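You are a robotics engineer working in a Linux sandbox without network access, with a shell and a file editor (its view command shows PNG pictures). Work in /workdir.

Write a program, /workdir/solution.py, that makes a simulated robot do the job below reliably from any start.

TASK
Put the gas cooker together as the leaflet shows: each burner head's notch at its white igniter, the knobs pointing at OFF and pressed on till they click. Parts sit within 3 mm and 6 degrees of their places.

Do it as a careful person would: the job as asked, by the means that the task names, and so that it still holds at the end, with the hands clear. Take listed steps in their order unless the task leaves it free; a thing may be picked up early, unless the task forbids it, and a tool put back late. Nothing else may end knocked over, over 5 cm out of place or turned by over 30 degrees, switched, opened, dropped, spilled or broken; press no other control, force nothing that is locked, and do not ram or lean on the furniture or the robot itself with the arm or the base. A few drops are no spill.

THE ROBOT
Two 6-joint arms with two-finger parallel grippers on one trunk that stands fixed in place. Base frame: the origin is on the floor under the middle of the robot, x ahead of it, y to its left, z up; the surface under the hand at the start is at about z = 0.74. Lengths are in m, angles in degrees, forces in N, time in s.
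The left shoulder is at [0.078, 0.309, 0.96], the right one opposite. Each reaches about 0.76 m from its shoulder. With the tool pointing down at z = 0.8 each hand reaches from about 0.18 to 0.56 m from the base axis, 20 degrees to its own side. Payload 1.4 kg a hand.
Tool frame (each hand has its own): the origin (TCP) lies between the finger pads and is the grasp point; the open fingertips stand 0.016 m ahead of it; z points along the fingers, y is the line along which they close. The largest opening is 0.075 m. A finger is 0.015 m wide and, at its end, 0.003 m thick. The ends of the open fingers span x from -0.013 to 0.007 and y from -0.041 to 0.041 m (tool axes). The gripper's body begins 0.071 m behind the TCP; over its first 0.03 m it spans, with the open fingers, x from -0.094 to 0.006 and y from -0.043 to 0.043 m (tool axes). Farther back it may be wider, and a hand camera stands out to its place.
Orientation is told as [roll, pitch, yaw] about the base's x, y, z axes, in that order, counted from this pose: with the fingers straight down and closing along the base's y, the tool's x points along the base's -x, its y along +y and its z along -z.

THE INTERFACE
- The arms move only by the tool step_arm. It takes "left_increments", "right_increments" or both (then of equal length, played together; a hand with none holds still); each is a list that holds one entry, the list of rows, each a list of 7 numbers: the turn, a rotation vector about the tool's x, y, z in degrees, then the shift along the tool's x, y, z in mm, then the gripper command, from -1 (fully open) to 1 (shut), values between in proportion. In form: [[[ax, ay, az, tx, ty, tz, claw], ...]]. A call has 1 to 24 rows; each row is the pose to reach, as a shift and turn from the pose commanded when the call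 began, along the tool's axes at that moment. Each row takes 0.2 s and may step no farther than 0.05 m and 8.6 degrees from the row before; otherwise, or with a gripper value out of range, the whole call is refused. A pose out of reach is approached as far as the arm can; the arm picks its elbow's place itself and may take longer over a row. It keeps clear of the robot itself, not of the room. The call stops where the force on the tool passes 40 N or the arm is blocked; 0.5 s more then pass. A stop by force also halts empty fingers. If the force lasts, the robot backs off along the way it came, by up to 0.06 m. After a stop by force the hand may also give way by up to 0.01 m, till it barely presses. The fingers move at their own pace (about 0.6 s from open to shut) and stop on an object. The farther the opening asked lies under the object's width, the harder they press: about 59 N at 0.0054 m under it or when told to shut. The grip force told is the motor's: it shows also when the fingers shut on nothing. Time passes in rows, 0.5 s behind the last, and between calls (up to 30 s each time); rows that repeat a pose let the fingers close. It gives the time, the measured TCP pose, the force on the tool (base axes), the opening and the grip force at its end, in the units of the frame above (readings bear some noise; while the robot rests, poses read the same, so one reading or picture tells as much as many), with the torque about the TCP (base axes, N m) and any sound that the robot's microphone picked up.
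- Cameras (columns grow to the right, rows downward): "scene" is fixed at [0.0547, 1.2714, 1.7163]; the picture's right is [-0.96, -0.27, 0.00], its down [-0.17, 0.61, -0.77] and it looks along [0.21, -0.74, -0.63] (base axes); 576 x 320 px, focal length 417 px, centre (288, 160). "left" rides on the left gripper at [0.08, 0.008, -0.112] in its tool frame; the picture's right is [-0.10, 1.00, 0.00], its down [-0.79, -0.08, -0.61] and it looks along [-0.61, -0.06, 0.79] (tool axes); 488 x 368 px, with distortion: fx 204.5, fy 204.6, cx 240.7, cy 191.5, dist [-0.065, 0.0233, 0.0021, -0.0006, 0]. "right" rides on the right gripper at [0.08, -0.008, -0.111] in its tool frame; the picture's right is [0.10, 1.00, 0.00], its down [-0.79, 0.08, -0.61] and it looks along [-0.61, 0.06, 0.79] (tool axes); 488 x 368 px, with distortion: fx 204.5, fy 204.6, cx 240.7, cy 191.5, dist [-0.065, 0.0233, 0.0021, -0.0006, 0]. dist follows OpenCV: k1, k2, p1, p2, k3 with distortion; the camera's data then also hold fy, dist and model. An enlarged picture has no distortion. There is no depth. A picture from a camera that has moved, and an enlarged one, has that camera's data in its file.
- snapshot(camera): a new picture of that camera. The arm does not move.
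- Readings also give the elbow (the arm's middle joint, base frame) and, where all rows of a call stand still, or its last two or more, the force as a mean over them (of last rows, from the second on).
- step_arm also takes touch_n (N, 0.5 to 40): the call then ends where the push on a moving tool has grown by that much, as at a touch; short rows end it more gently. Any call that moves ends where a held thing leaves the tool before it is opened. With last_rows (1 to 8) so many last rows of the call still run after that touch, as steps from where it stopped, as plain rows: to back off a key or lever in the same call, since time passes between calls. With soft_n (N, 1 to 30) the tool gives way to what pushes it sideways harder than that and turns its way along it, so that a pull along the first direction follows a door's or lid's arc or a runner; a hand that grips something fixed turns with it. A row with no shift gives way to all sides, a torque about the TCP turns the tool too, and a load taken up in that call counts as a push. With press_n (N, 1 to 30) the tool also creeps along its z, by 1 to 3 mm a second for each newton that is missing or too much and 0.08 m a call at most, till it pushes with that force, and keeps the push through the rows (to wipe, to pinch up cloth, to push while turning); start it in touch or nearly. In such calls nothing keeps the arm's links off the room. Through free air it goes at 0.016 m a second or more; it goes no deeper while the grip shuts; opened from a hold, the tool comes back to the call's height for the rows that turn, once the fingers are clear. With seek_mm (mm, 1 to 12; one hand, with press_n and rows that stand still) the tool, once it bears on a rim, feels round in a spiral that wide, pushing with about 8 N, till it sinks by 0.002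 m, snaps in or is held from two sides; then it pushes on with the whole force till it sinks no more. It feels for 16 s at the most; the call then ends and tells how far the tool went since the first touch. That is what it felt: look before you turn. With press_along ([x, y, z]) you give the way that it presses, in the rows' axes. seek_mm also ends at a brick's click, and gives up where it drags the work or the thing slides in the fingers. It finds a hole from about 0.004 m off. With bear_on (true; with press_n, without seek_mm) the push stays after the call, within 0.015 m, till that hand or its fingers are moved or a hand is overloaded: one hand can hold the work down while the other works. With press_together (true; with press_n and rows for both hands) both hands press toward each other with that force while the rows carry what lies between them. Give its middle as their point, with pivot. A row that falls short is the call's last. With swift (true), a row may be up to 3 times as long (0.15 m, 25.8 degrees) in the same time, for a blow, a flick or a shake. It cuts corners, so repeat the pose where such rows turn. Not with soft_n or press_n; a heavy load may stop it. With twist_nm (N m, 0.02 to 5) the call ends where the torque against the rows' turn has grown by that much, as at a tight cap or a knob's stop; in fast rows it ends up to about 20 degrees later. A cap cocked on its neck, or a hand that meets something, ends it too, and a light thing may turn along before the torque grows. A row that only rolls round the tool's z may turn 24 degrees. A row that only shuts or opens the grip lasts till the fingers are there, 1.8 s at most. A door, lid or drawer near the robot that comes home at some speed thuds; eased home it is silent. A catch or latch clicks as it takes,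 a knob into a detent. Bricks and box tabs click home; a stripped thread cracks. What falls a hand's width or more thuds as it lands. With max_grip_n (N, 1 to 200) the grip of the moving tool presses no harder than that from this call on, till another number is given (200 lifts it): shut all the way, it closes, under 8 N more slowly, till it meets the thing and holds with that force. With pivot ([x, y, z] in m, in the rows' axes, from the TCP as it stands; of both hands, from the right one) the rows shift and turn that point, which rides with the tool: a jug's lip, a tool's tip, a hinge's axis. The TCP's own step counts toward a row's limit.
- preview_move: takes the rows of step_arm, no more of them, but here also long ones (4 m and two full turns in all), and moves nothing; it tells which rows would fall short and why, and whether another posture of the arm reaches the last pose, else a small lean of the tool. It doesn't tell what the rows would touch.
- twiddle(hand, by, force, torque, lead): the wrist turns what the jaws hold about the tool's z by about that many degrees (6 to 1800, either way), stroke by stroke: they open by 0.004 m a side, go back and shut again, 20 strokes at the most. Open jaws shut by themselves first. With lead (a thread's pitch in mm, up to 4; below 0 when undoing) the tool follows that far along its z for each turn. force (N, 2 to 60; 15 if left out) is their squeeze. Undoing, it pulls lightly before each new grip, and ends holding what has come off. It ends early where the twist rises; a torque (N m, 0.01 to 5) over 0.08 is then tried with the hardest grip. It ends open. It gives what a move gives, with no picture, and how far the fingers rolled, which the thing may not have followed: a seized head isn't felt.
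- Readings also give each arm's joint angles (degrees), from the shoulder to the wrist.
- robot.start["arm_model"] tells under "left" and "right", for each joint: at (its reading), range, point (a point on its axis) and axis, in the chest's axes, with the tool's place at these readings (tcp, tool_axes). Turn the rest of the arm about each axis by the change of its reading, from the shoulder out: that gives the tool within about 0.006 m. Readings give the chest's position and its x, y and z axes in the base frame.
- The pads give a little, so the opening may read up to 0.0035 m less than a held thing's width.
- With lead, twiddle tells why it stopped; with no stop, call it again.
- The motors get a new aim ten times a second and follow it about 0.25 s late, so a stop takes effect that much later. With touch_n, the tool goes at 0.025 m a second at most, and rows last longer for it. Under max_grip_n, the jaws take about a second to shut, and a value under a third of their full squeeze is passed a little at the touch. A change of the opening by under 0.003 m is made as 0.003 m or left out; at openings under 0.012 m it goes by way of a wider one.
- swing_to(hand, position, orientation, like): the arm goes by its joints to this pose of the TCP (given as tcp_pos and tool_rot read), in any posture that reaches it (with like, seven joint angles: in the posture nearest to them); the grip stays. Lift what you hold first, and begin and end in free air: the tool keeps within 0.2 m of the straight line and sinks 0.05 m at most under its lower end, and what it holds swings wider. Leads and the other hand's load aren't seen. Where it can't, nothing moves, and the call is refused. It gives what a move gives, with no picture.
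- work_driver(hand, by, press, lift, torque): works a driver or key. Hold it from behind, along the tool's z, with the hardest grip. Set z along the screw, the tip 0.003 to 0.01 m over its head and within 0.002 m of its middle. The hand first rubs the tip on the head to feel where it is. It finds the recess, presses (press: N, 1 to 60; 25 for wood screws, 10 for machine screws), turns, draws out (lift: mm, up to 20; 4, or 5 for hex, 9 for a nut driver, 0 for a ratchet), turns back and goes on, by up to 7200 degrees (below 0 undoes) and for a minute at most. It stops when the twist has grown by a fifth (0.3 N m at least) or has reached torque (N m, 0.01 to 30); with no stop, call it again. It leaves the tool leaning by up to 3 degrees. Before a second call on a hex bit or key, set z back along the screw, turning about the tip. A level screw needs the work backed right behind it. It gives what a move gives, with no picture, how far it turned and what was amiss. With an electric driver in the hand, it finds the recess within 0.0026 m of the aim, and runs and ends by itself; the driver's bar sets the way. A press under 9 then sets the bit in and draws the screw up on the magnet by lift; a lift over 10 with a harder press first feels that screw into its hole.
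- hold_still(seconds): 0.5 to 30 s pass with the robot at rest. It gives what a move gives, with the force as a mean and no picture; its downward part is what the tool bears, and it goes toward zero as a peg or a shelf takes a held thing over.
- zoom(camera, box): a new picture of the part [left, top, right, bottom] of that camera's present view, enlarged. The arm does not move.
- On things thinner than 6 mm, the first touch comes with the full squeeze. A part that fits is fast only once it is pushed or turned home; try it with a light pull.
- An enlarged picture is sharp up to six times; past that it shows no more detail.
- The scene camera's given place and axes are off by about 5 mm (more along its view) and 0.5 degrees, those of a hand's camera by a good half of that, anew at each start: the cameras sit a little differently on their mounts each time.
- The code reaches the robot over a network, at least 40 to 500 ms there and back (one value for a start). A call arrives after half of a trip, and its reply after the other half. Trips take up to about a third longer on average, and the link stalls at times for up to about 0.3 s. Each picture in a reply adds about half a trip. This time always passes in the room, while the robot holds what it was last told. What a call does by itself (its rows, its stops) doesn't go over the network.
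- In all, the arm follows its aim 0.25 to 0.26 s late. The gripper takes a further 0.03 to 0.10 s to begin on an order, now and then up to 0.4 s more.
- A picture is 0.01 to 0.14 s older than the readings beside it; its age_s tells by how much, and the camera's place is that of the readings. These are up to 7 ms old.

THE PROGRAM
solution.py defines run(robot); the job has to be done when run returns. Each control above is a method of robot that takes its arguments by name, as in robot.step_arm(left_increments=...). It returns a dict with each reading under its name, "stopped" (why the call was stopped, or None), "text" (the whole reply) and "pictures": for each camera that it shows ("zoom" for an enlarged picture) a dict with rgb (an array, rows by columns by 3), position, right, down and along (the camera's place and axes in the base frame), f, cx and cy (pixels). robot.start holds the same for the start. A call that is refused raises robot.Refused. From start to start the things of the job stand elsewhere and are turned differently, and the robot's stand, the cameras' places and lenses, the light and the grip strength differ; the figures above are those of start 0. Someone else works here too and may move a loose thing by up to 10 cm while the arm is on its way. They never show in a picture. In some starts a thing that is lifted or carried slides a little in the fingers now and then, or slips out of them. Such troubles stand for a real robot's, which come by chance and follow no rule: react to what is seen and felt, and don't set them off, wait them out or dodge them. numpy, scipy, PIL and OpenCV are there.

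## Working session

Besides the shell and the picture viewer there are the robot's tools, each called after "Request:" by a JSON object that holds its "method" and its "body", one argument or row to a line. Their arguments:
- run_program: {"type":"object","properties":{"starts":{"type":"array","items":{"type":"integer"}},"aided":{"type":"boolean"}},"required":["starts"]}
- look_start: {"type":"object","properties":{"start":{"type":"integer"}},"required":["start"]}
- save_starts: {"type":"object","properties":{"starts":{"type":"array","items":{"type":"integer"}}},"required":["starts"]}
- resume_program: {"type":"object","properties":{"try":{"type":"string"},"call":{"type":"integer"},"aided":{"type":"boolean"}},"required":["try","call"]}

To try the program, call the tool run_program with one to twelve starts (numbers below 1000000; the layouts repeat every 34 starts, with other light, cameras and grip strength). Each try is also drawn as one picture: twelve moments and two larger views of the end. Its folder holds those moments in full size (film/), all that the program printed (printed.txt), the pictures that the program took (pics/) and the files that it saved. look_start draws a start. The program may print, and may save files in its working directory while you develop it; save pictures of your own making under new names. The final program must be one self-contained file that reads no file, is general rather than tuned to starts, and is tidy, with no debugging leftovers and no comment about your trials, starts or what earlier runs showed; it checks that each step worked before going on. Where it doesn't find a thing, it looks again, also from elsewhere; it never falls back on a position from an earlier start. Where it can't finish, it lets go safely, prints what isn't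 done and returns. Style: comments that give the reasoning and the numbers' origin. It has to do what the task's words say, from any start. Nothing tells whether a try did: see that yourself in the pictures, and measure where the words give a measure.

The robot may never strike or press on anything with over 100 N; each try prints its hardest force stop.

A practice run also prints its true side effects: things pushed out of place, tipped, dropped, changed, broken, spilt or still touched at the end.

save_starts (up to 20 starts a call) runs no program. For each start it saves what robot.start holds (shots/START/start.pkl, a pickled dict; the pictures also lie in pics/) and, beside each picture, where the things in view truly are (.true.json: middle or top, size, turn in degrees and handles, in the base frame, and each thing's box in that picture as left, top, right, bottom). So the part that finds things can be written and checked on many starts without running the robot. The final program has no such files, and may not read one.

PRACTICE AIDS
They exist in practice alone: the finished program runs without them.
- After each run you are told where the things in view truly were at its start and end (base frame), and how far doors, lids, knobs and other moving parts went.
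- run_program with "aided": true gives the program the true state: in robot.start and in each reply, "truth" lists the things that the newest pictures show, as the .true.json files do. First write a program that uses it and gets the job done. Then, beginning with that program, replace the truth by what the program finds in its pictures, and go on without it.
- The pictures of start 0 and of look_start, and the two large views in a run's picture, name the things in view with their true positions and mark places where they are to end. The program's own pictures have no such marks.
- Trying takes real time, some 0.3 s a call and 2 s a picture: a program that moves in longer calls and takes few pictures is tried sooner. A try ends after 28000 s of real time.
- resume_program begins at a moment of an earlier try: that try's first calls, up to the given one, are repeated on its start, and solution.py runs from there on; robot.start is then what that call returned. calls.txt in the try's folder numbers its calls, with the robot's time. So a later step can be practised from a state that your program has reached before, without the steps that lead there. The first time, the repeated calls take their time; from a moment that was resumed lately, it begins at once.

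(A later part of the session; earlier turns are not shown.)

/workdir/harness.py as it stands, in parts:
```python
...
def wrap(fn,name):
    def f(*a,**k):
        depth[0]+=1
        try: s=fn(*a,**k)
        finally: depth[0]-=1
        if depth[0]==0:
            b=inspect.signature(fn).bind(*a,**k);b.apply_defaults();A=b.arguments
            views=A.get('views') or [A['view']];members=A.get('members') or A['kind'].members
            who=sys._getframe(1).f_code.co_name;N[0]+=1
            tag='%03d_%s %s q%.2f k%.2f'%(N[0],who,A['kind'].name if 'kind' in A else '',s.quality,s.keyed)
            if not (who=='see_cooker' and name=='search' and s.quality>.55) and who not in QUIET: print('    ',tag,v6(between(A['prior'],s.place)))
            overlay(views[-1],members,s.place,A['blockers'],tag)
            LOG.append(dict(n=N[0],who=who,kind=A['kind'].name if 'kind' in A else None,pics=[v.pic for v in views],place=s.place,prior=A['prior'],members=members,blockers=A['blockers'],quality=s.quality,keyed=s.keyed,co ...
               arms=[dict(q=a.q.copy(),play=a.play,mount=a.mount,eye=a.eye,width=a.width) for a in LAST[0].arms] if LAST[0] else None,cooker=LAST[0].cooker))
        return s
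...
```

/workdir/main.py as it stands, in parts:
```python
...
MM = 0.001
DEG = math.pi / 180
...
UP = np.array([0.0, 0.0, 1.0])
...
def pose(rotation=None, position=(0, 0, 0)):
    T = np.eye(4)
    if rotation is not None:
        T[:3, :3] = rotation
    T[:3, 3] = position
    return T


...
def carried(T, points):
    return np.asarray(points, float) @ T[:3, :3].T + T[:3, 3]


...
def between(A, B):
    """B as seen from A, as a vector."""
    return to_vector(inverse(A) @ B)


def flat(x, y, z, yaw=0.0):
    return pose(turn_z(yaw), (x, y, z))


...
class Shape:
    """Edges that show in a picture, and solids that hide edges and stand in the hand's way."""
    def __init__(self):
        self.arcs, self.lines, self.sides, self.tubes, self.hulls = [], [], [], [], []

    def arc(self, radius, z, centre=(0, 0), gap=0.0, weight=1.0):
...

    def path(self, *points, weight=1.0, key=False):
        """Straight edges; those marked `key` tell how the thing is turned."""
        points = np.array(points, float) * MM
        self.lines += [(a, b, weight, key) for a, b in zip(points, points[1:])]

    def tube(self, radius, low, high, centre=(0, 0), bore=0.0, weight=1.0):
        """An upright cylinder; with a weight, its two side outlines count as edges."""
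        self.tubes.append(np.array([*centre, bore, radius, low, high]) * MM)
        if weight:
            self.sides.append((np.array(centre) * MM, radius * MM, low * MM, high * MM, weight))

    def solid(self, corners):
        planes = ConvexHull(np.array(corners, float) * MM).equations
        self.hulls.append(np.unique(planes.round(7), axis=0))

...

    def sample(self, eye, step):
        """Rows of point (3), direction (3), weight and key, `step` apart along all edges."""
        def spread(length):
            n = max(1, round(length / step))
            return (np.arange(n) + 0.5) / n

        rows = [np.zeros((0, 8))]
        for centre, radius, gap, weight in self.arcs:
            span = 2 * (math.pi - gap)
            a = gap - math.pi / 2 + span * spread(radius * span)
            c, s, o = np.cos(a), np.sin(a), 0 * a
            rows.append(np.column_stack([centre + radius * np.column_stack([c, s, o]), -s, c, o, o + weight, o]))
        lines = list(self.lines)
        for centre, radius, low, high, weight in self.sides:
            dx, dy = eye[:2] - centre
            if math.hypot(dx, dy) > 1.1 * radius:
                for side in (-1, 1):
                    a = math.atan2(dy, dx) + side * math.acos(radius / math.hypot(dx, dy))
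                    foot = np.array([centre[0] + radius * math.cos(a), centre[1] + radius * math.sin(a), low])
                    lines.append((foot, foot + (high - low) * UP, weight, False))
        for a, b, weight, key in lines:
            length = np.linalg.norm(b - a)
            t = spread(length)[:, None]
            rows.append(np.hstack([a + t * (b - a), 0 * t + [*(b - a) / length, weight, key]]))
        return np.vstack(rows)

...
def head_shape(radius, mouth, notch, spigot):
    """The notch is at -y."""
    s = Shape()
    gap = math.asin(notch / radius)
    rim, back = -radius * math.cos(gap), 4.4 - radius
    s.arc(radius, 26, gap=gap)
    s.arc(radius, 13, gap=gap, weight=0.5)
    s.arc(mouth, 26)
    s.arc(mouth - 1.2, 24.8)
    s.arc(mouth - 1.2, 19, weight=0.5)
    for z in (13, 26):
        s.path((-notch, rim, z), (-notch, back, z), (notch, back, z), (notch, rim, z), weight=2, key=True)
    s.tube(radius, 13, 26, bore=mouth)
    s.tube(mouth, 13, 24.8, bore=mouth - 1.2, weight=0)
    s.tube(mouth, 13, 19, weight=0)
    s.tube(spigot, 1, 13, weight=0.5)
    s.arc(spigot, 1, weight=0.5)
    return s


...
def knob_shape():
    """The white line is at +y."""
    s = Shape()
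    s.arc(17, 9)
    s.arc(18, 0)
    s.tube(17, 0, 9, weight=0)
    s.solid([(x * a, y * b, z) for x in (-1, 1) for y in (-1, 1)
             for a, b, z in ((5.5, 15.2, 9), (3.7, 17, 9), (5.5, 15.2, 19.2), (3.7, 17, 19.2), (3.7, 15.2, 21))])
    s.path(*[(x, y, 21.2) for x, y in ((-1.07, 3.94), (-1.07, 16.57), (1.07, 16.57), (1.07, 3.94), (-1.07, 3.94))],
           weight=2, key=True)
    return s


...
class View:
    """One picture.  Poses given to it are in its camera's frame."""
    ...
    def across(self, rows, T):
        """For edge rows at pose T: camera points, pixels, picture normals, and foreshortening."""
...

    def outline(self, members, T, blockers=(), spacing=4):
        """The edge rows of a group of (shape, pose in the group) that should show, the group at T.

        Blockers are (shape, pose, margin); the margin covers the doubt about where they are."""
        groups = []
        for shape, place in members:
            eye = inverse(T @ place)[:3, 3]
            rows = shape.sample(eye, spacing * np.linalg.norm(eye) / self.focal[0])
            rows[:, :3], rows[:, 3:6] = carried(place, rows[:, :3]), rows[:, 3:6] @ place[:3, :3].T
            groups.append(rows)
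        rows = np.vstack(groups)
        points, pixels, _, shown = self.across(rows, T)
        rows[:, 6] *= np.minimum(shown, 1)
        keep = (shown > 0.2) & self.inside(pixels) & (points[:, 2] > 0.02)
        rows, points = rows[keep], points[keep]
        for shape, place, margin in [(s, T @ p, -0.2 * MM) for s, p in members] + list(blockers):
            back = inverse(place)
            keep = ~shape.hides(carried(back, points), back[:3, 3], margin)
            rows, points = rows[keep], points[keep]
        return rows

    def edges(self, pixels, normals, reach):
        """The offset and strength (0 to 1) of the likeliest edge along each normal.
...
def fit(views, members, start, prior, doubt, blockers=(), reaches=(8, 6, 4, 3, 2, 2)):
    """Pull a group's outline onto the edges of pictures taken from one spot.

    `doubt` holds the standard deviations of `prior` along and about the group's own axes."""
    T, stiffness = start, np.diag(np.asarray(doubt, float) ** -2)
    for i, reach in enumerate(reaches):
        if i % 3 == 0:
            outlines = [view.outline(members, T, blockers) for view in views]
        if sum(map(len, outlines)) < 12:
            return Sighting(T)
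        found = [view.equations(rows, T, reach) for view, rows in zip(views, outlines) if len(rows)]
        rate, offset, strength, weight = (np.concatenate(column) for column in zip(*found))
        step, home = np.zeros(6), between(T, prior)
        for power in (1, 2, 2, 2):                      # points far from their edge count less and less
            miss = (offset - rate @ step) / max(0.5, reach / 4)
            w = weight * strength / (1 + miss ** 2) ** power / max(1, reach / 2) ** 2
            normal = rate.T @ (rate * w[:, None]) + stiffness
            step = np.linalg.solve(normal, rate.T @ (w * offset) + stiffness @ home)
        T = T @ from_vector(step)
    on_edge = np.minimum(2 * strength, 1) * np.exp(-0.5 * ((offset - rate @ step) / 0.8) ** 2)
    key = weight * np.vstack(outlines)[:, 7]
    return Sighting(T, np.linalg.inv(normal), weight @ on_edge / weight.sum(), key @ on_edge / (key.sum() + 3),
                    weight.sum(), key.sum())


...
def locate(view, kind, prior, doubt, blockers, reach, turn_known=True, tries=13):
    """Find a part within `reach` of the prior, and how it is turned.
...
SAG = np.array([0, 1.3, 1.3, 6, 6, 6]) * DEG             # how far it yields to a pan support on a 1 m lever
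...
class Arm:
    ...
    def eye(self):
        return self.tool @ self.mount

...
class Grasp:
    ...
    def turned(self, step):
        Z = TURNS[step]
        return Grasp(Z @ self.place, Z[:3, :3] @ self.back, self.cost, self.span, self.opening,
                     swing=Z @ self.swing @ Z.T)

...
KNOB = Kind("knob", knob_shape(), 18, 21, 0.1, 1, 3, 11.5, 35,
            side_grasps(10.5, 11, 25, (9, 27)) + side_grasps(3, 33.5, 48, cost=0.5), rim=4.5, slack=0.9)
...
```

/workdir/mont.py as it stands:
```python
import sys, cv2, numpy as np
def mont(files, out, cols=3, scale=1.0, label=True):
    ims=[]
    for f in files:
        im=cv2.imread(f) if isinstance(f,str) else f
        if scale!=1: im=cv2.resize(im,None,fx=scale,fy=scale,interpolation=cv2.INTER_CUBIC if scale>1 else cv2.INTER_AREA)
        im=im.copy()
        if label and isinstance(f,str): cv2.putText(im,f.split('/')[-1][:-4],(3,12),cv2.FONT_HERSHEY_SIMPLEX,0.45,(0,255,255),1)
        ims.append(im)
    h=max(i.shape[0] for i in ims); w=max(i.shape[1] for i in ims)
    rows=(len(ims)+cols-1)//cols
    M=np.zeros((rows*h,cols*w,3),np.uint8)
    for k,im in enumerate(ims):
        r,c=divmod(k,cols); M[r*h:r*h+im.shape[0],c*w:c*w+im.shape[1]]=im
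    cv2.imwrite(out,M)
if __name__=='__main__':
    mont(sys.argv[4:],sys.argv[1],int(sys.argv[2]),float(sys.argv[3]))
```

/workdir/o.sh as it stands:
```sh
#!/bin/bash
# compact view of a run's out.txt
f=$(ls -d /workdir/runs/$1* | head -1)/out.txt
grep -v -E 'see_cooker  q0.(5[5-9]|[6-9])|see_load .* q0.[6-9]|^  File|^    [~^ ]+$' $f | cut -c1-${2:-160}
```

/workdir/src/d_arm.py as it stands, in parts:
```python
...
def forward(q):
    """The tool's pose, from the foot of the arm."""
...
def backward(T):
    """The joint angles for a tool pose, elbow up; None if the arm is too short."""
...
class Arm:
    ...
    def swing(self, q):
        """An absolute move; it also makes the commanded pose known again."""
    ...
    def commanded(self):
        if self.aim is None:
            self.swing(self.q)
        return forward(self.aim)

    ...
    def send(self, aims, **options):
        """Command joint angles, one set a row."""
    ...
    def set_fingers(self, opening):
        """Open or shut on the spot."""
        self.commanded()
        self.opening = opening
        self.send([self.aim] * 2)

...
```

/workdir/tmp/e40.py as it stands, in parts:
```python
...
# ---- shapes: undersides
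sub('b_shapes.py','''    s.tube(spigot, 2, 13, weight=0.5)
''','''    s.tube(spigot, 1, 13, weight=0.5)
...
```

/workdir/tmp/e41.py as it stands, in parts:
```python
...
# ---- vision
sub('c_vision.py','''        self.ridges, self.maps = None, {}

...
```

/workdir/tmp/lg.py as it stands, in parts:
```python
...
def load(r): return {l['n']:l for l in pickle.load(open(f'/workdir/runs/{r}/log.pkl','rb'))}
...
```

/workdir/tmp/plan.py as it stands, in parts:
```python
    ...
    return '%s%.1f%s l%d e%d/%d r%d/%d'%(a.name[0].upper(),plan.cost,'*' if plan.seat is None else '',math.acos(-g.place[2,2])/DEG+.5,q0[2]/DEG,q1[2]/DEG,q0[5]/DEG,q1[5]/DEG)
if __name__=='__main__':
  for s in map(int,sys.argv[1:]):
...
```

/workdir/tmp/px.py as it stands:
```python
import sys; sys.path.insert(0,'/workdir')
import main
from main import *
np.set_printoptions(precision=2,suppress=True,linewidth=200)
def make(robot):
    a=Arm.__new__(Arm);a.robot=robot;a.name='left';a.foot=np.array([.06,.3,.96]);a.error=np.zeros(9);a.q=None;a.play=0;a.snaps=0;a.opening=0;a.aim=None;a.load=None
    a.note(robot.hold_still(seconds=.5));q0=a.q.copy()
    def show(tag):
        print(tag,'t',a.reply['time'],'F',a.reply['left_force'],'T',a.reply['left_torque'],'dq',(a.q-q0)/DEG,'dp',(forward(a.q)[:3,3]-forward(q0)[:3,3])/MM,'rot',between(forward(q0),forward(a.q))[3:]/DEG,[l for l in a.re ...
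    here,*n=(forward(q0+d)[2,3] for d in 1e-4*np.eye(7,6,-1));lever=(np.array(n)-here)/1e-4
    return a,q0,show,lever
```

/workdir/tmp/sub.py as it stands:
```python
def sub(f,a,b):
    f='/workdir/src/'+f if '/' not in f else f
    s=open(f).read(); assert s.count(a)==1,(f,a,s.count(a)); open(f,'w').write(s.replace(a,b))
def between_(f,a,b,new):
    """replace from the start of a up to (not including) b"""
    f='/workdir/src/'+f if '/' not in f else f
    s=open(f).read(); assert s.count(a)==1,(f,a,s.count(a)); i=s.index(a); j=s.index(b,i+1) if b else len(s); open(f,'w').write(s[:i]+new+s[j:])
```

View /workdir/tmp/m.png

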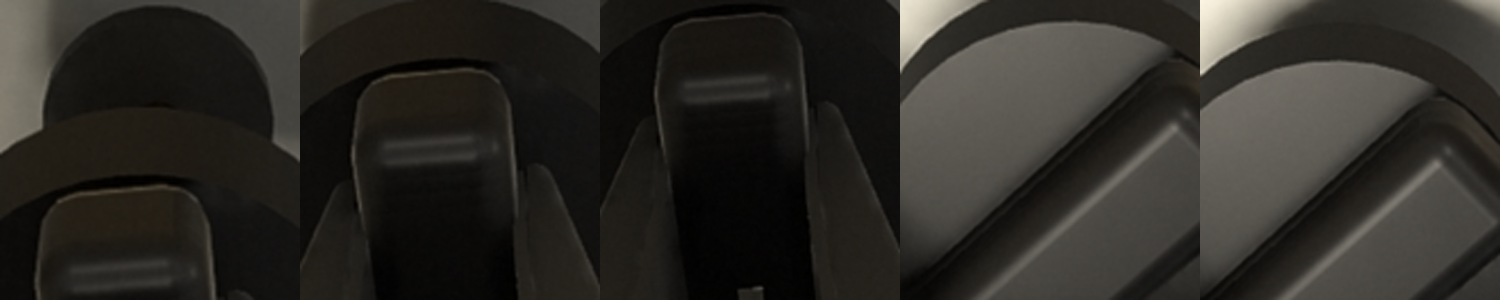

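```bash
cd /workdir; cat > solution.py <<'E'
import sys; sys.path[:0]=['/workdir','/workdir/tmp']
from px import *
def run(robot):
    a,q0,show,lever=make(robot)
    def tr():
        r=robot.snapshot(camera='left');print('   ',[(t['centre'],t['yaw'],t.get('tilt')) for t in r['truth'] if t['name']=='control knob' and t['centre'][0]>.6])
    a.swing(q0);show('swung');tr()
    T0=forward(q0);c=carried(T0,[4*MM,0,14*MM])
    for ang in (4,8,12,16,8,0,-6,-12):
        T=pose(position=c)@flat(0,0,0,ang*DEG)@pose(position=-c)@T0
        q=backward(T);a.send([q-SAG*1*lever]*2);show('yaw %d'%ang);tr()
E
```

```text
(no output)
```

Request:
{"method": "resume_program", "body": {
  "try": "023_start11",
  "call": 379,
  "aided": true
}}

```text
start 11: the program ran to its end; ended at 444 s after 19 calls; force stops 0; side effects: cooker large support is still touched; cooker small knob is still touched; picture: runs/026_start11/film.png
truly, at the start (base frame, m): gas cooker middle [0.616, 0.179, 0.786], turned 99.0 degrees; burner tray middle [0.421, 0.673, 0.747], turned -67.0 degrees; large burner head middle [0.384, -0.037, 0.753], turned -177.0 degrees; brass flame ring middle [0.388, 0.077, 0.747], turned -105.0 degrees; large burner cap middle [0.388, 0.419, 0.747], turned -165.0 degrees; pan support middle [0.642, 0.621, 0.77], turned -36.0 degrees; burner tray middle [0.44, -0.207, 0.747], turned 57.0 degrees; small burner head middle [0.373, 0.504, 0.753], turned 173.0 degrees; small burner cap middle [0.357, 0.177, 0.747], turned -99.0 degrees; pan support middle [0.694, -0.171, 0.77], turned -2.0 degrees; control knob middle [0.398, 0.254, 0.75], turned 36.0 degrees; control knob middle [0.375, 0.325, 0.75], turned 37.0 degrees
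truly, at the end (base frame, m): gas cooker middle [0.616, 0.179, 0.786], turned 99.0 degrees; burner tray middle [0.566, 0.264, 0.809], turned -121.0 degrees; large burner head middle [0.598, 0.062, 0.823], turned 99.0 degrees; brass flame ring middle [0.598, 0.062, 0.837], turned -109.0 degrees; large burner cap middle [0.598, 0.061, 0.846], turned 142.0 degrees; pan support middle [0.566, 0.266, 0.832], turned -84.0 degrees; burner tray middle [0.598, 0.061, 0.809], turned 95.0 degrees; small burner head middle [0.566, 0.263, 0.823], turned 99.0 degrees; small burner cap middle [0.566, 0.263, 0.837], turned -80.0 degrees; pan support middle [0.597, 0.061, 0.832], turned 9.0 degrees; control knob middle [0.398, 0.254, 0.75], turned 36.0 degrees; control knob middle [0.7, 0.228, 0.817], turned 83.0 degrees; cooker leaflet middle [0.893, 0.292, 0.873], turned -88.0 degrees
swung t 433.3 F [-1.2, -0.5, 0.9] T [-0.05, -0.08, -0.03] dq [ 0.  -0.1  0.   0.1 -0.2 -0.1] dp [-0.08  0.52  0.94] rot [-0.19 -0.07 -0.1 ] []
    [([0.7, 0.228, 0.817], 93.0, 0)]
yaw 4 t 434.6 F [-3.6, 0.8, 0.9] T [-0.04, -0.02, -0.05] dq [-0.4  0.9 -2.1  2.5 -2.3 -3. ] dp [-1.05  0.23 -0.4 ] rot [-2.29  0.3  -2.29] []
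    [([0.699, 0.228, 0.817], 96.0, 0)]
yaw 8 t 436.0 F [-6.4, 1.5, 2.7] T [0.0, -0.05, -0.03] dq [-1.   2.6 -5.6  5.6 -5.6 -6.6] dp [-0.26  0.35 -0.61] rot [-5.35  0.02 -4.96] []
    [([0.7, 0.228, 0.817], 100.0, 0)]
yaw 12 t 437.4 F [-8.6, 2.2, 1.2] T [-0.01, -0.09, -0.07] dq [ -1.7   4.2  -8.9   8.7  -8.7 -10.6] dp [-0.46 -1.26 -0.81] rot [-8.17 -0.35 -7.86] []
    [([0.699, 0.228, 0.817], 104.0, 1)]
yaw 16 t 438.7 F [-9.7, 3.1, 0.9] T [-0.05, -0.09, -0.05] dq [ -2.2   7.9 -16.8  15.5 -11.7 -14.8] dp [-0.1  -1.03 -1.27] rot [-11.52  -0.01 -10.49] []
    [([0.7, 0.228, 0.817], 108.0, 0)]
yaw 8 t 440.0 F [7.5, -1.9, 2.7] T [0.05, 0.09, 0.07] dq [-1.4  3.8 -7.8  7.1 -7.9 -7.7] dp [ 0.78  1.4  -0.83] rot [-7.33 -0.56 -5.55] []
    [([0.7, 0.228, 0.817], 102.0, 1)]
yaw 0 t 441.3 F [6.2, -1.9, 3.0] T [0.05, 0.05, 0.08] dq [-0.2  0.5 -0.8  0.6 -1.6 -0.3] dp [ 0.16  2.09 -0.66] rot [-1.45 -0.28 -0.07] []
    [([0.7, 0.228, 0.817], 94.0, 1)]
yaw -6 t 442.6 F [6.9, -2.0, 2.2] T [0.04, 0.04, 0.08] dq [ 0.8 -1.   2.2 -2.2  3.4  4.7] dp [-0.15  2.59 -0.17] rot [2.93 0.11 3.87] []
    [([0.7, 0.228, 0.817], 88.0, 1)]
yaw -12 t 444.0 F [5.4, -1.3, 3.4] T [-0.02, -0.05, 0.22] dq [ 1.9 -2.3  4.8 -4.7  8.4  9.4] dp [-0.3   3.96  0.88] rot [7.25 0.13 7.56] []
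    [([0.7, 0.228, 0.817], 83.0, 1)]
```

```bash
cd /workdir; ./o.sh 023_start11 100 | sed -n '/^knob/,$p' | head -8; python - <<'E'
import pickle,sys
sys.path[:0]=['/workdir']
import main
for r in ('023_start11','023_start5'):
    L=pickle.load(open('runs/%s/log.pkl'%r,'rb'))
    print([(l['n'],round(float(l['quality']),2),round(float(l['keyed']),2)) for l in L if l['who']=='see_load' and l['kind']=='knob'][:28])
E
```

```text
knob left cost 4.9 lean 48 span 34 swing 0 from [0.372, 0.326, 0.74] tilt 0  t=397
     269_see_part knob q0.92 k0.90 [3.7 2.0 -1.8|0.2 0.1 0.7]
     270_see_part knob q0.92 k0.90 [-0.5 -0.3 -1.7|0.2 0.2 -0.0]
   at [-0.6 -1.6 -0.8|0.3 -0.1 0.2]
   held [0.2 1.3 -0.6|0.4 -0.2 0.5] width 32.8
     273_see_cooker  q0.52 k0.57 [1.3 -0.2 -0.4|-0.0 0.3 0.1]
     274_see_cooker  q0.52 k0.59 [0.1 -0.0 0.1|-0.0 0.1 0.1]
   miss [-0.6 -1.1 36.4|0.2 0.2 -0.4]
[(271, 0.87, 0.73), (272, 0.89, 0.64), (275, 0.84, 0.61), (278, 0.83, 0.59), (281, 0.86, 0.64), (284, 0.86, 0.63), (287, 0.87, 0.66), (290, 0.78, 0.69), (293, 0.85, 0.64), (296, 0.83, 0.66), (299, 0.88, 0.67), (302, 0.86, 0.66), (305, 0.88, 0.67), (308, 0.89, 0.66), (311, 0.89, 0.67), (314, 0.89, 0.67), (317, 0.89, 0.66), (320, 0.88, 0.65), (323, 0.86, 0.68), (326, 0.86, 0.67), (329, 0.86, 0.66), (332, 0.88, 0.71), (335, 0.89, 0.67), (338, 0.9, 0.71), (341, 0.89, 0.6), (344, 0.88, 0.52), (347, 0.88, 0.64), (350, 0.86, 0.75)]
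[(294, 0.89, 0.86), (295, 0.81, 0.84), (298, 0.82, 0.84), (301, 0.78, 0.86), (304, 0.76, 0.82), (307, 0.76, 0.8), (310, 0.75, 0.83), (313, 0.73, 0.84), (321, 0.88, 0.82), (322, 0.88, 0.88), (325, 0.81, 0.81), (326, 0.66, 0.57), (330, 0.85, 0.83), (334, 0.76, 0.84), (338, 0.78, 0.83), (342, 0.83, 0.86), (346, 0.74, 0.88), (350, 0.79, 0.82), (354, 0.82, 0.85), (357, 0.76, 0.82), (361, 0.82, 0.82), (365, 0.79, 0.88), (369, 0.82, 0.88), (403, 0.76, 0.77)]
```

```bash
cd /workdir; python mont.py tmp/m.png 3 1 runs/023_start11/ov/{270,271,290}_*.png runs/023_start5/ov/{322,369,376}_*.png
```

```text
(no output)
```

View /workdir/tmp/m.png

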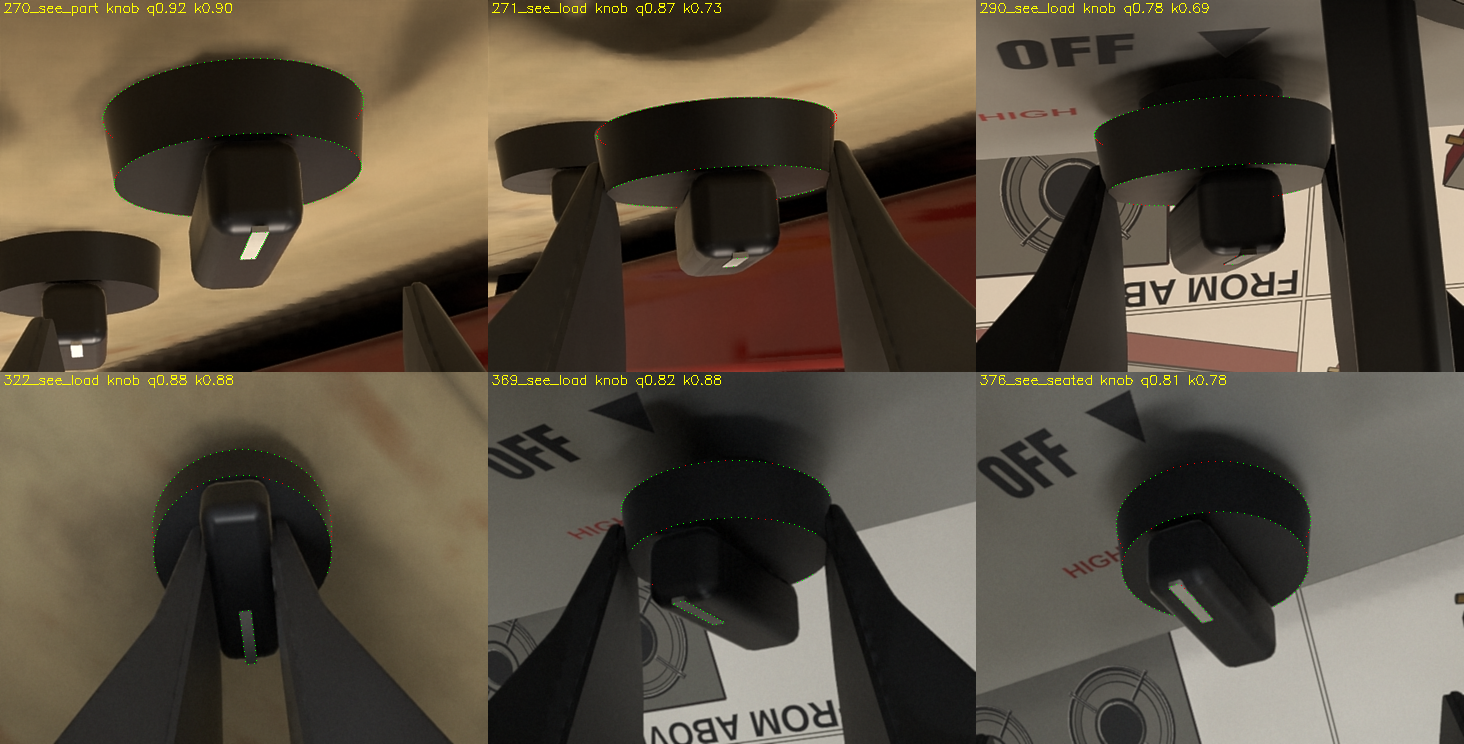

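```bash
cd /workdir; cat > solution.py <<'E'
import sys; sys.path[:0]=['/workdir','/workdir/tmp']
from px import *
def run(robot):
    a,q0,show,lever=make(robot)
    def tr():
        r=robot.snapshot(camera='left');print('   ',[(t['centre'],t['yaw'],t.get('tilt')) for t in r['truth'] if t['name']=='control knob' and t['centre'][0]>.6])
    def go(tag,ws,**k):
        try: a.send([q0-SAG*w*lever for w in ws],**k);show(tag)
        except Trouble as t: show(tag+' STOP')
        tr()
    T0=forward(q0);T1=forward(q0-SAG*5*lever);d=between(T0,T1);print(d[:3]/MM,d[3:]/DEG,(T1-T0)[:3,3]/MM)
    a.swing(q0);go('ramp7',list(range(1,8))+[7,7]);go('down',list(range(7,-1,-1))+[0,0])
    a.swing(q0);go('ramp12 back',list(range(1,13))+list(range(10,-1,-2))+[0,0])
    a.swing(q0);go('ramp7+press',list(range(1,8))+[7]*8,press_n=25,press_along=(d[:3]/np.linalg.norm(d[:3])).tolist())
    a.swing(q0);show('back');tr()
    go('ramp12+press',list(range(1,13))+[12]*3,press_n=25,press_along=(d[:3]/np.linalg.norm(d[:3])).tolist())
    a.swing(q0);show('back');tr()
E
```

```text
(no output)
```

Request:
{"method": "resume_program", "body": {
  "try": "023_start11",
  "call": 379,
  "aided": true
}}

```text
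start 11: the program ran to its end; ended at 456 s after 18 calls; force stops 0; side effects: cooker small knob is still touched; picture: runs/027_start11/film.png
truly, at the start (base frame, m): gas cooker middle [0.616, 0.179, 0.786], turned 99.0 degrees; burner tray middle [0.421, 0.673, 0.747], turned -67.0 degrees; large burner head middle [0.384, -0.037, 0.753], turned -177.0 degrees; brass flame ring middle [0.388, 0.077, 0.747], turned -105.0 degrees; large burner cap middle [0.388, 0.419, 0.747], turned -165.0 degrees; pan support middle [0.642, 0.621, 0.77], turned -36.0 degrees; burner tray middle [0.44, -0.207, 0.747], turned 57.0 degrees; small burner head middle [0.373, 0.504, 0.753], turned 173.0 degrees; small burner cap middle [0.357, 0.177, 0.747], turned -99.0 degrees; pan support middle [0.694, -0.171, 0.77], turned -2.0 degrees; control knob middle [0.398, 0.254, 0.75], turned 36.0 degrees; control knob middle [0.375, 0.325, 0.75], turned 37.0 degrees
truly, at the end (base frame, m): gas cooker middle [0.616, 0.179, 0.786], turned 99.0 degrees; burner tray middle [0.566, 0.264, 0.809], turned -122.0 degrees; large burner head middle [0.598, 0.062, 0.823], turned 99.0 degrees; brass flame ring middle [0.598, 0.062, 0.837], turned -109.0 degrees; large burner cap middle [0.598, 0.061, 0.846], turned 142.0 degrees; pan support middle [0.565, 0.265, 0.832], turned -83.0 degrees; burner tray middle [0.598, 0.062, 0.809], turned 95.0 degrees; small burner head middle [0.566, 0.264, 0.823], turned 99.0 degrees; small burner cap middle [0.566, 0.263, 0.837], turned -80.0 degrees; pan support middle [0.597, 0.061, 0.832], turned 9.0 degrees; control knob middle [0.398, 0.254, 0.75], turned 36.0 degrees; control knob middle [0.7, 0.228, 0.816], turned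 94.0 degrees; cooker leaflet middle [0.893, 0.292, 0.873], turned -88.0 degrees
[73.32 17.83 17.33] [-2.69  9.8   3.44] [-38.82   4.59 -66.83]
ramp7 t 435.8 F [0.2, -0.4, 12.9] T [-0.01, 0.07, -0.02] dq [ 0.1  0.2  0.5 -0.4 -0.4  0.2] dp [-1.28  2.65 -4.33] rot [-0.55  0.13  0.23] []
    [([0.7, 0.228, 0.817], 93.0, 1)]
down t 438.7 F [-6.0, 1.1, 0.6] T [0.07, -0.1, 0.05] dq [-0.1 -0.1  0.2 -0.3 -0.8  0.1] dp [0.2  1.2  0.87] rot [-0.61 -0.45  0.1 ] []
    [([0.7, 0.228, 0.817], 93.0, 1)]
ramp12 back t 444.5 F [1.6, -0.7, 0.4] T [-0.14, -0.16, 0.12] dq [-0.1 -0.2  1.  -1.1 -1.1 -0.3] dp [-0.37  1.89 -1.3 ] rot [-0.86 -0.64 -0.33] ['heard: snap']
    [([0.7, 0.228, 0.816], 94.0, 1)]
ramp7+press t 449.4 F [20.6, -5.8, 21.4] T [0.49, 6.02, 1.94] dq [ -0.5  -3.7  12.5 -13.6  -2.4   0.2] dp [-5.76  2.44 -8.3 ] rot [-0.33 -5.04 -1.14] []
    [([0.699, 0.228, 0.818], 93.0, 1)]
back t 450.7 F [-10.5, 1.8, -4.9] T [0.21, -0.11, 0.34] dq [-0.1 -0.8  2.3 -2.2 -1.1 -0.8] dp [-1.01  1.66 -0.83] rot [-0.72 -1.   -0.97] []
    [([0.7, 0.228, 0.816], 93.0, 0)]
ramp12+press STOP t 454.3 F [0.1, 0.7, 2.3] T [0.09, 2.34, 0.79] dq [ -0.4  -4.   11.9 -13.6  -2.6  -0.3] dp [-1.95  3.08 -0.91] rot [-0.27 -5.9  -2.03] ['stops so far: 1', 'stopped in row 14 (left hand): the arm was blocked (hand on something outside); the commanded pose is now the measured one']
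    [([0.699, 0.228, 0.817], 94.0, 0)]
back t 455.5 F [-13.4, 3.3, -1.2] T [-0.14, -0.3, 0.26] dq [ 0.1 -0.1  0.4 -0.2 -0.8 -1.2] dp [-0.46  2.68 -0.68] rot [-0.86 -0.2  -1.23] ['stops so far: 1']
    [([0.7, 0.228, 0.816], 94.0, 0)]
```

```bash
cd /workdir; cat > solution.py <<'E'
import sys; sys.path[:0]=['/workdir','/workdir/tmp']
from px import *
C=np.array([0,.7,.62,3.4,3.4,3.4])*DEG
def run(robot):
    a,q0,show,lever=make(robot)
    def tr():
        r=robot.snapshot(camera='left');print('   ',[(t['centre'],t['yaw'],t.get('tilt')) for t in r['truth'] if t['name'] in('control knob',) and t['centre'][0]>.6],[t['yaw'] for t in r['truth'] if t['name']=='pan support'])
    def go(tag,Fs,q=q0):
        try: a.send([q-C*f*lever for f in Fs]);show(tag)
        except Trouble as t: show(tag+' STOP')
        tr()
    a.swing(q0)
    for F in (14,22,30,34):
        go('F%d'%F,F*np.r_[np.arange(1,8)/7,1,1,np.arange(6,-1,-1)/7,0]);a.commanded()
    T0=forward(q0);c=carried(T0,[4*MM,0,14*MM])
    for ang in (4,8):
        q=backward(pose(position=c)@flat(0,0,0,ang*DEG)@pose(position=-c)@T0);go('yaw %d'%ang,[1,1],q)
    a.set_fingers(.048);show('open');tr()
    a.set_fingers(0);show('shut');tr()
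    for F in (-8,-16,-24):
        go('F%d'%F,F*np.r_[np.arange(1,8)/7,1,np.arange(6,-1,-1)/7,0],q);a.commanded()
E
```

```text
(no output)
```

Request:
{"method": "resume_program", "body": {
  "try": "023_start11",
  "call": 379,
  "aided": true
}}

```text
start 11: the program ran to its end; ended at 467 s after 26 calls; force stops 0; side effects: cooker small knob is still touched; picture: runs/028_start11/film.png
truly, at the start (base frame, m): gas cooker middle [0.616, 0.179, 0.786], turned 99.0 degrees; burner tray middle [0.421, 0.673, 0.747], turned -67.0 degrees; large burner head middle [0.384, -0.037, 0.753], turned -177.0 degrees; brass flame ring middle [0.388, 0.077, 0.747], turned -105.0 degrees; large burner cap middle [0.388, 0.419, 0.747], turned -165.0 degrees; pan support middle [0.642, 0.621, 0.77], turned -36.0 degrees; burner tray middle [0.44, -0.207, 0.747], turned 57.0 degrees; small burner head middle [0.373, 0.504, 0.753], turned 173.0 degrees; small burner cap middle [0.357, 0.177, 0.747], turned -99.0 degrees; pan support middle [0.694, -0.171, 0.77], turned -2.0 degrees; control knob middle [0.398, 0.254, 0.75], turned 36.0 degrees; control knob middle [0.375, 0.325, 0.75], turned 37.0 degrees
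truly, at the end (base frame, m): gas cooker middle [0.616, 0.179, 0.786], turned 99.0 degrees; burner tray middle [0.566, 0.264, 0.809], turned -120.0 degrees; large burner head middle [0.598, 0.062, 0.823], turned 99.0 degrees; brass flame ring middle [0.598, 0.062, 0.837], turned -109.0 degrees; large burner cap middle [0.598, 0.061, 0.846], turned 142.0 degrees; pan support middle [0.567, 0.265, 0.832], turned -81.0 degrees; burner tray middle [0.598, 0.061, 0.809], turned 95.0 degrees; small burner head middle [0.566, 0.263, 0.823], turned 99.0 degrees; small burner cap middle [0.566, 0.263, 0.837], turned -80.0 degrees; pan support middle [0.597, 0.061, 0.832], turned 9.0 degrees; control knob middle [0.398, 0.254, 0.75], turned 36.0 degrees; control knob middle [0.7, 0.228, 0.816], turned 93.0 degrees; cooker leaflet middle [0.893, 0.292, 0.873], turned -88.0 degrees
F14 t 437.4 F [6.0, -0.8, 2.1] T [0.01, 0.07, 0.05] dq [ 0.   0.  -0.1  0.  -0.7  0.1] dp [0.42 2.   1.02] rot [-0.63 -0.33  0.07] []
    [([0.7, 0.228, 0.817], 93.0, 1)] [-81.0, 9.0]
F22 t 441.7 F [0.0, 0.3, -1.1] T [-0.15, -0.15, 0.05] dq [ 0.   0.   0.2 -0.2 -0.8 -0.1] dp [-0.19  2.26 -0.45] rot [-0.75 -0.28 -0.1 ] ['heard: snap']
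    [([0.7, 0.228, 0.816], 93.0, 1)] [-81.0, 9.0]
F30 STOP t 444.3 F [-14.1, 3.1, 2.1] T [-0.11, -0.26, 0.06] dq [-0.3 -0.3  1.9 -2.1 -1.9 -0.3] dp [-1.12  2.06 -3.37] rot [-1.39 -1.09 -0.27] ['stops so far: 1', 'stopped in row 9 (left hand): the arm was blocked; the commanded pose is now the measured one']
    [([0.7, 0.228, 0.816], 93.0, 0)] [-81.0, 9.0]
F34 STOP t 447.7 F [-19.2, 4.0, 5.8] T [-0.21, -0.24, -0.03] dq [-0.3 -0.7  3.  -3.5 -2.3 -0.7] dp [-0.45  2.8  -2.75] rot [-1.53 -1.85 -0.92] ['stops so far: 2', 'stopped in row 8 (left hand): the arm was blocked; the commanded pose is now the measured one']
    [([0.7, 0.228, 0.816], 93.0, 0)] [-81.0, 9.0]
yaw 4 t 450.0 F [-5.4, 2.3, 0.3] T [-0.09, -0.12, -0.36] dq [-0.5  0.9 -1.8  1.8 -2.5 -2. ] dp [-0.39  0.22 -0.65] rot [-2.26 -0.1  -1.36] ['stops so far: 2']
    [([0.7, 0.228, 0.816], 93.0, 0)] [-81.0, 9.0]
yaw 8 t 451.4 F [-12.3, 5.9, 0.7] T [-0.12, 0.04, -0.74] dq [-0.9  2.6 -5.5  5.4 -4.2 -4.6] dp [-0.43 -1.18 -1.76] rot [-4.1   0.58 -3.1 ] ['stops so far: 2']
    [([0.7, 0.228, 0.816], 94.0, 0)] [-81.0, 9.0]
open t 452.9 F [-6.5, 1.8, 1.0] T [-0.01, -0.01, -0.13] dq [-0.9  2.6 -5.6  6.  -5.6 -6.5] dp [-1.53  1.79 -1.52] rot [-5.58  0.37 -4.78] ['stops so far: 2']
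    [([0.7, 0.228, 0.816], 93.0, 0)] [-81.0, 9.0]
shut t 454.4 F [-8.1, 1.6, -1.1] T [-0.14, -0.18, -0.14] dq [-1.1  2.7 -5.8  6.  -5.6 -6.8] dp [-1.07 -0.75 -1.27] rot [-5.39  0.27 -4.98] ['stops so far: 2']
    [([0.7, 0.228, 0.816], 93.0, 0)] [-81.0, 9.0]
F-8 t 458.5 F [-5.3, 2.3, -1.6] T [-0.09, -0.08, -0.19] dq [-1.   2.8 -6.2  6.3 -5.4 -6.9] dp [-0.46 -0.37 -0.52] rot [-5.28  0.35 -5.15] ['stops so far: 2']
    [([0.7, 0.228, 0.816], 93.0, 0)] [-81.0, 9.0]
F-16 t 462.7 F [-1.2, 3.2, 0.7] T [-0.14, 0.08, -0.26] dq [-1.   3.  -6.5  6.6 -5.2 -6.8] dp [-0.7  -0.83 -1.51] rot [-5.18  0.6  -4.98] ['stops so far: 2']
    [([0.7, 0.228, 0.816], 93.0, 0)] [-81.0, 9.0]
F-24 t 466.8 F [5.1, -0.7, 1.0] T [-0.14, 0.12, -0.34] dq [-1.   2.9 -6.5  6.6 -5.1 -6.7] dp [-0.5  -1.09 -0.5 ] rot [-5.05  0.56 -4.92] ['stops so far: 2']
    [([0.7, 0.228, 0.816], 93.0, 0)] [-81.0, 9.0]
```

```bash
cd /workdir; cat > tmp/e44.py <<'E'
from sub import *
sub('b_shapes.py','''        self.arcs, self.lines, self.sides, self.tubes, self.hulls = [], [], [], [], []
''','''        self.arcs, self.lines, self.sides, self.fillets, self.tubes, self.hulls = [], [], [], [], [], []
''')
sub('b_shapes.py','''    def path(self, *points, weight=1.0, key=False):
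        """Straight edges; those marked `key` tell how the thing is turned."""
''','''    def path(self, *points, weight=1.0, key=0):
        """Straight edges; `key` is 1 for those that tell how the thing is turned."""
''')
sub('b_shapes.py','''    def sample(self, eye, step):''','''    def handle(self, half_x, half_y, low, high, radius):
        """A bar with rounded edges.  It tells the turn only but for a half, so its key is 0.5."""
        x, y, z = half_x - radius, half_y - radius, high - radius
        corners = np.array([(x, y, z), (-x, y, z), (-x, -y, z), (x, -y, z)])
        for a, b in zip(corners, np.roll(corners, 1, 0)):
            self.fillets += [(a * MM, b * MM, radius * MM, np.sign(a + b)),
                             (a * MM, np.r_[a[:2], low + radius] * MM, radius * MM, np.sign(a) * (1, 1, 0))]
        rims = [c + radius * np.sign(c) * axis for c in corners for axis in np.eye(3)]
        self.solid(rims + [(*rim[:2], low) for rim in rims])

    def sample(self, eye, step):''')
sub('b_shapes.py','''                    lines.append((foot, foot + (high - low) * UP, weight, False))
''','''                    lines.append((foot, foot + (high - low) * UP, weight, 0))
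        for a, b, radius, outward in self.fillets:      # a rounded edge shows where the line of sight grazes it
            side = np.cross(b - a, eye - a)
            side *= radius / np.linalg.norm(side)
            lines += [(a + s, b + s, 1.0, 0.5) for s in (side, -side) if (s * outward >= 0).all()]
''')
between_('b_shapes.py','''    s.solid([(x * a, y * b, z) for x in''','''    s.path(*[(x, y, 21.2)''','''    s.handle(5.5, 17, 9, 21, 1.8)
''')
s=open('/workdir/src/b_shapes.py').read().replace('key=True','key=1');open('/workdir/src/b_shapes.py','w').write(s)
sub('c_vision.py','key = weight * np.vstack(outlines)[:, 7]','key = weight * (np.vstack(outlines)[:, 7] == 1)')
E
PYTHONPATH=$PYTHONPATH:tmp python tmp/e44.py && ./build.sh
cat > tmp/kh.py <<'E'
import sys,pickle,os
sys.path[:0]=['/workdir','/workdir/tmp']
import main
from main import *
def fix(b):
    for s,*_ in b:
        if not hasattr(s,'fillets'): s.fillets=[]
    return b
def ov(view,members,T,bl,tag,k=2):
    im=cv2.resize(np.clip(view.raw[...,::-1]*1.0,0,255).astype(np.uint8),None,fx=k,fy=k,interpolation=cv2.INTER_CUBIC)
    im=(255*(im/255.)**.6).astype(np.uint8)
    rows=view.outline(members,T,bl,5);_,px,nm,_=view.across(rows,T);o,s=view.edges(px,nm,2)
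    for p,oo,ss in zip(px,o,s): cv2.circle(im,(int((p[0]+.5)*k),int((p[1]+.5)*k)),1,(0,255,0) if ss>.25 and abs(oo)<1 else (0,0,255),-1)
    cv2.putText(im,tag,(3,14),0,.5,(0,255,255),1);return im
def V(p):
    v=View(p);v.raw=p['rgb'];return v
if __name__=='__main__':
    ims=[]
    for r,ns in (('023_start11',(270,271,272,281,287,290)),('023_start5',(322,365,369,376))):
        L={l['n']:l for l in pickle.load(open('runs/%s/log.pkl'%r,'rb'))}
        for n in ns:
            l=L[n];v=V(l['pics'][0]);bl=fix(l['blockers'])
            s=locate(v,KNOB,l['place'],l['doubt'],bl,.004)
            d=between(l['place'],s.place);print(r,n,l['who'],'q%.2f k%.2f'%(s.quality,s.keyed),(d[:3]/MM).round(1),(d[3:]/DEG).round(1))
            if n in(270,290,322,369): ims.append(ov(v,KNOB.members,s.place,bl,str(n))[100:640,150:850])
    cv2.imwrite('tmp/m.png',np.vstack([np.hstack(ims[:2]),np.hstack(ims[2:4])]))
E
python tmp/kh.py
```

```text
023_start11 270 see_part q0.83 k0.90 [-0. -0. -0.] [-0.  -0.  -0.1]
023_start11 271 see_load q0.82 k0.63 [-0.4 -0.  -0.1] [ 0.3  0.5 -1.8]
023_start11 272 see_load q0.81 k0.77 [-0.3 -0.3 -0.1] [ 0.1  0.4 -5.6]
023_start11 281 see_load q0.81 k0.82 [-0.1 -0.   0. ] [-0.1  0.  -5.5]
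023_start11 287 see_load q0.79 k0.78 [-0.1 -0.1 -0. ] [-0.   0.1 -5.3]
023_start11 290 see_load q0.72 k0.77 [-0.  -0.2 -0.1] [ 0.1  0.  -5.2]
023_start5 322 see_load q0.83 k0.88 [-0. -0. -0.] [-0.   0.   0.1]
023_start5 365 see_load q0.65 k0.69 [-0.2 -0.4 -0.4] [ 0.5 -0.4  0.3]
023_start5 369 see_load q0.67 k0.67 [-0.2 -0.4 -0.4] [ 0.6 -0.4  0.3]
023_start5 376 see_seated q0.74 k0.77 [-0. -0. -0.] [ 0. -0. -0.]
```

View /workdir/tmp/m.png

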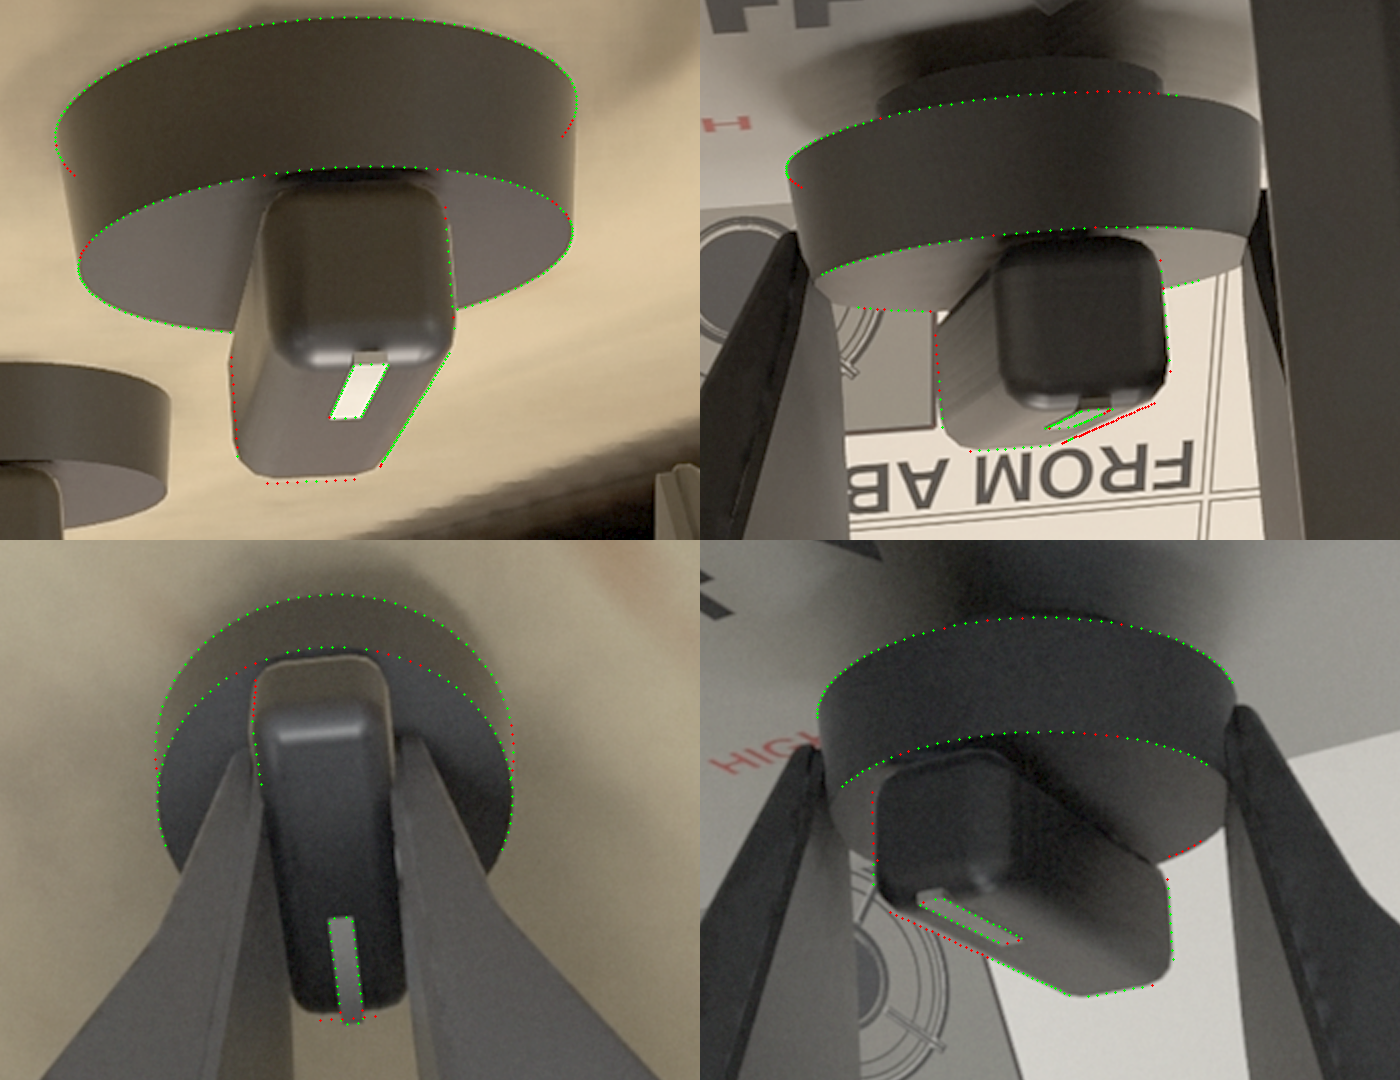

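```bash
cd /workdir; cat > tmp/kh2.py <<'E'
import sys,pickle,glob
sys.path[:0]=['/workdir','/workdir/tmp']
from kh import *
D=[];B={}
for d in sorted(glob.glob('runs/023_*')):
    L=pickle.load(open(d+'/log.pkl','rb'))
    ks=[l for l in L if l['kind']=='knob' and l['who'] in('see_part','see_load','see_seated') and l['quality']>.75 and l['keyed']>.7]
    D+=[dict(pic=l['pics'][0],place=l['place'],doubt=l['doubt'],blockers=fix(l['blockers'])) for l in ks[::max(1,len(ks)//7)][:7]]
    del L
pickle.dump(D,open('tmp/knobs.pkl','wb'))
for l in D: l['v']=V(l['pic'])
def shape(hx,hy,hi,r,R0,R1,z1,lz):
    s=Shape();s.arc(R1,z1);s.arc(R0,0);s.tube(R1,0,z1,weight=0);s.handle(hx,hy,z1,hi,r)
    s.path(*[(x, y, lz) for x, y in ((-1.07, 3.94), (-1.07, 16.57), (1.07, 16.57), (1.07, 3.94), (-1.07, 3.94))],weight=2,key=1);return s
def Q(p):
    m=[(shape(*p),np.eye(4))];return np.mean([fit([l['v']],m,l['place'],l['place'],l['doubt'],l['blockers'],(4,3,2,2)).quality for l in D])
p=np.array([5.5,17,21,2.5,18,17,9,21.2]);best=Q(p);print(len(D),best)
for st in (.3,.15,.08):
  for i in (3,0,1,2,5,6,7):
    for sg in (1,-1):
        while True:
            c=p.copy();c[i]+=sg*st;q=Q(c)
            if q>best+1e-4: best,p=q,c
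            else: break
  print(p,best,flush=True)
E
timeout 560 python tmp/kh2.py
```

```text
70 0.8297562795375756
[ 5.5 16.7 21.   2.5 18.  17.   9.  21.2] 0.8325553046398809
[ 5.65 16.55 20.85  2.35 18.   17.    9.   21.2 ] 0.8502130583739643
[ 5.73 16.63 20.85  2.35 18.   17.    9.   21.2 ] 0.8524517172811076
```

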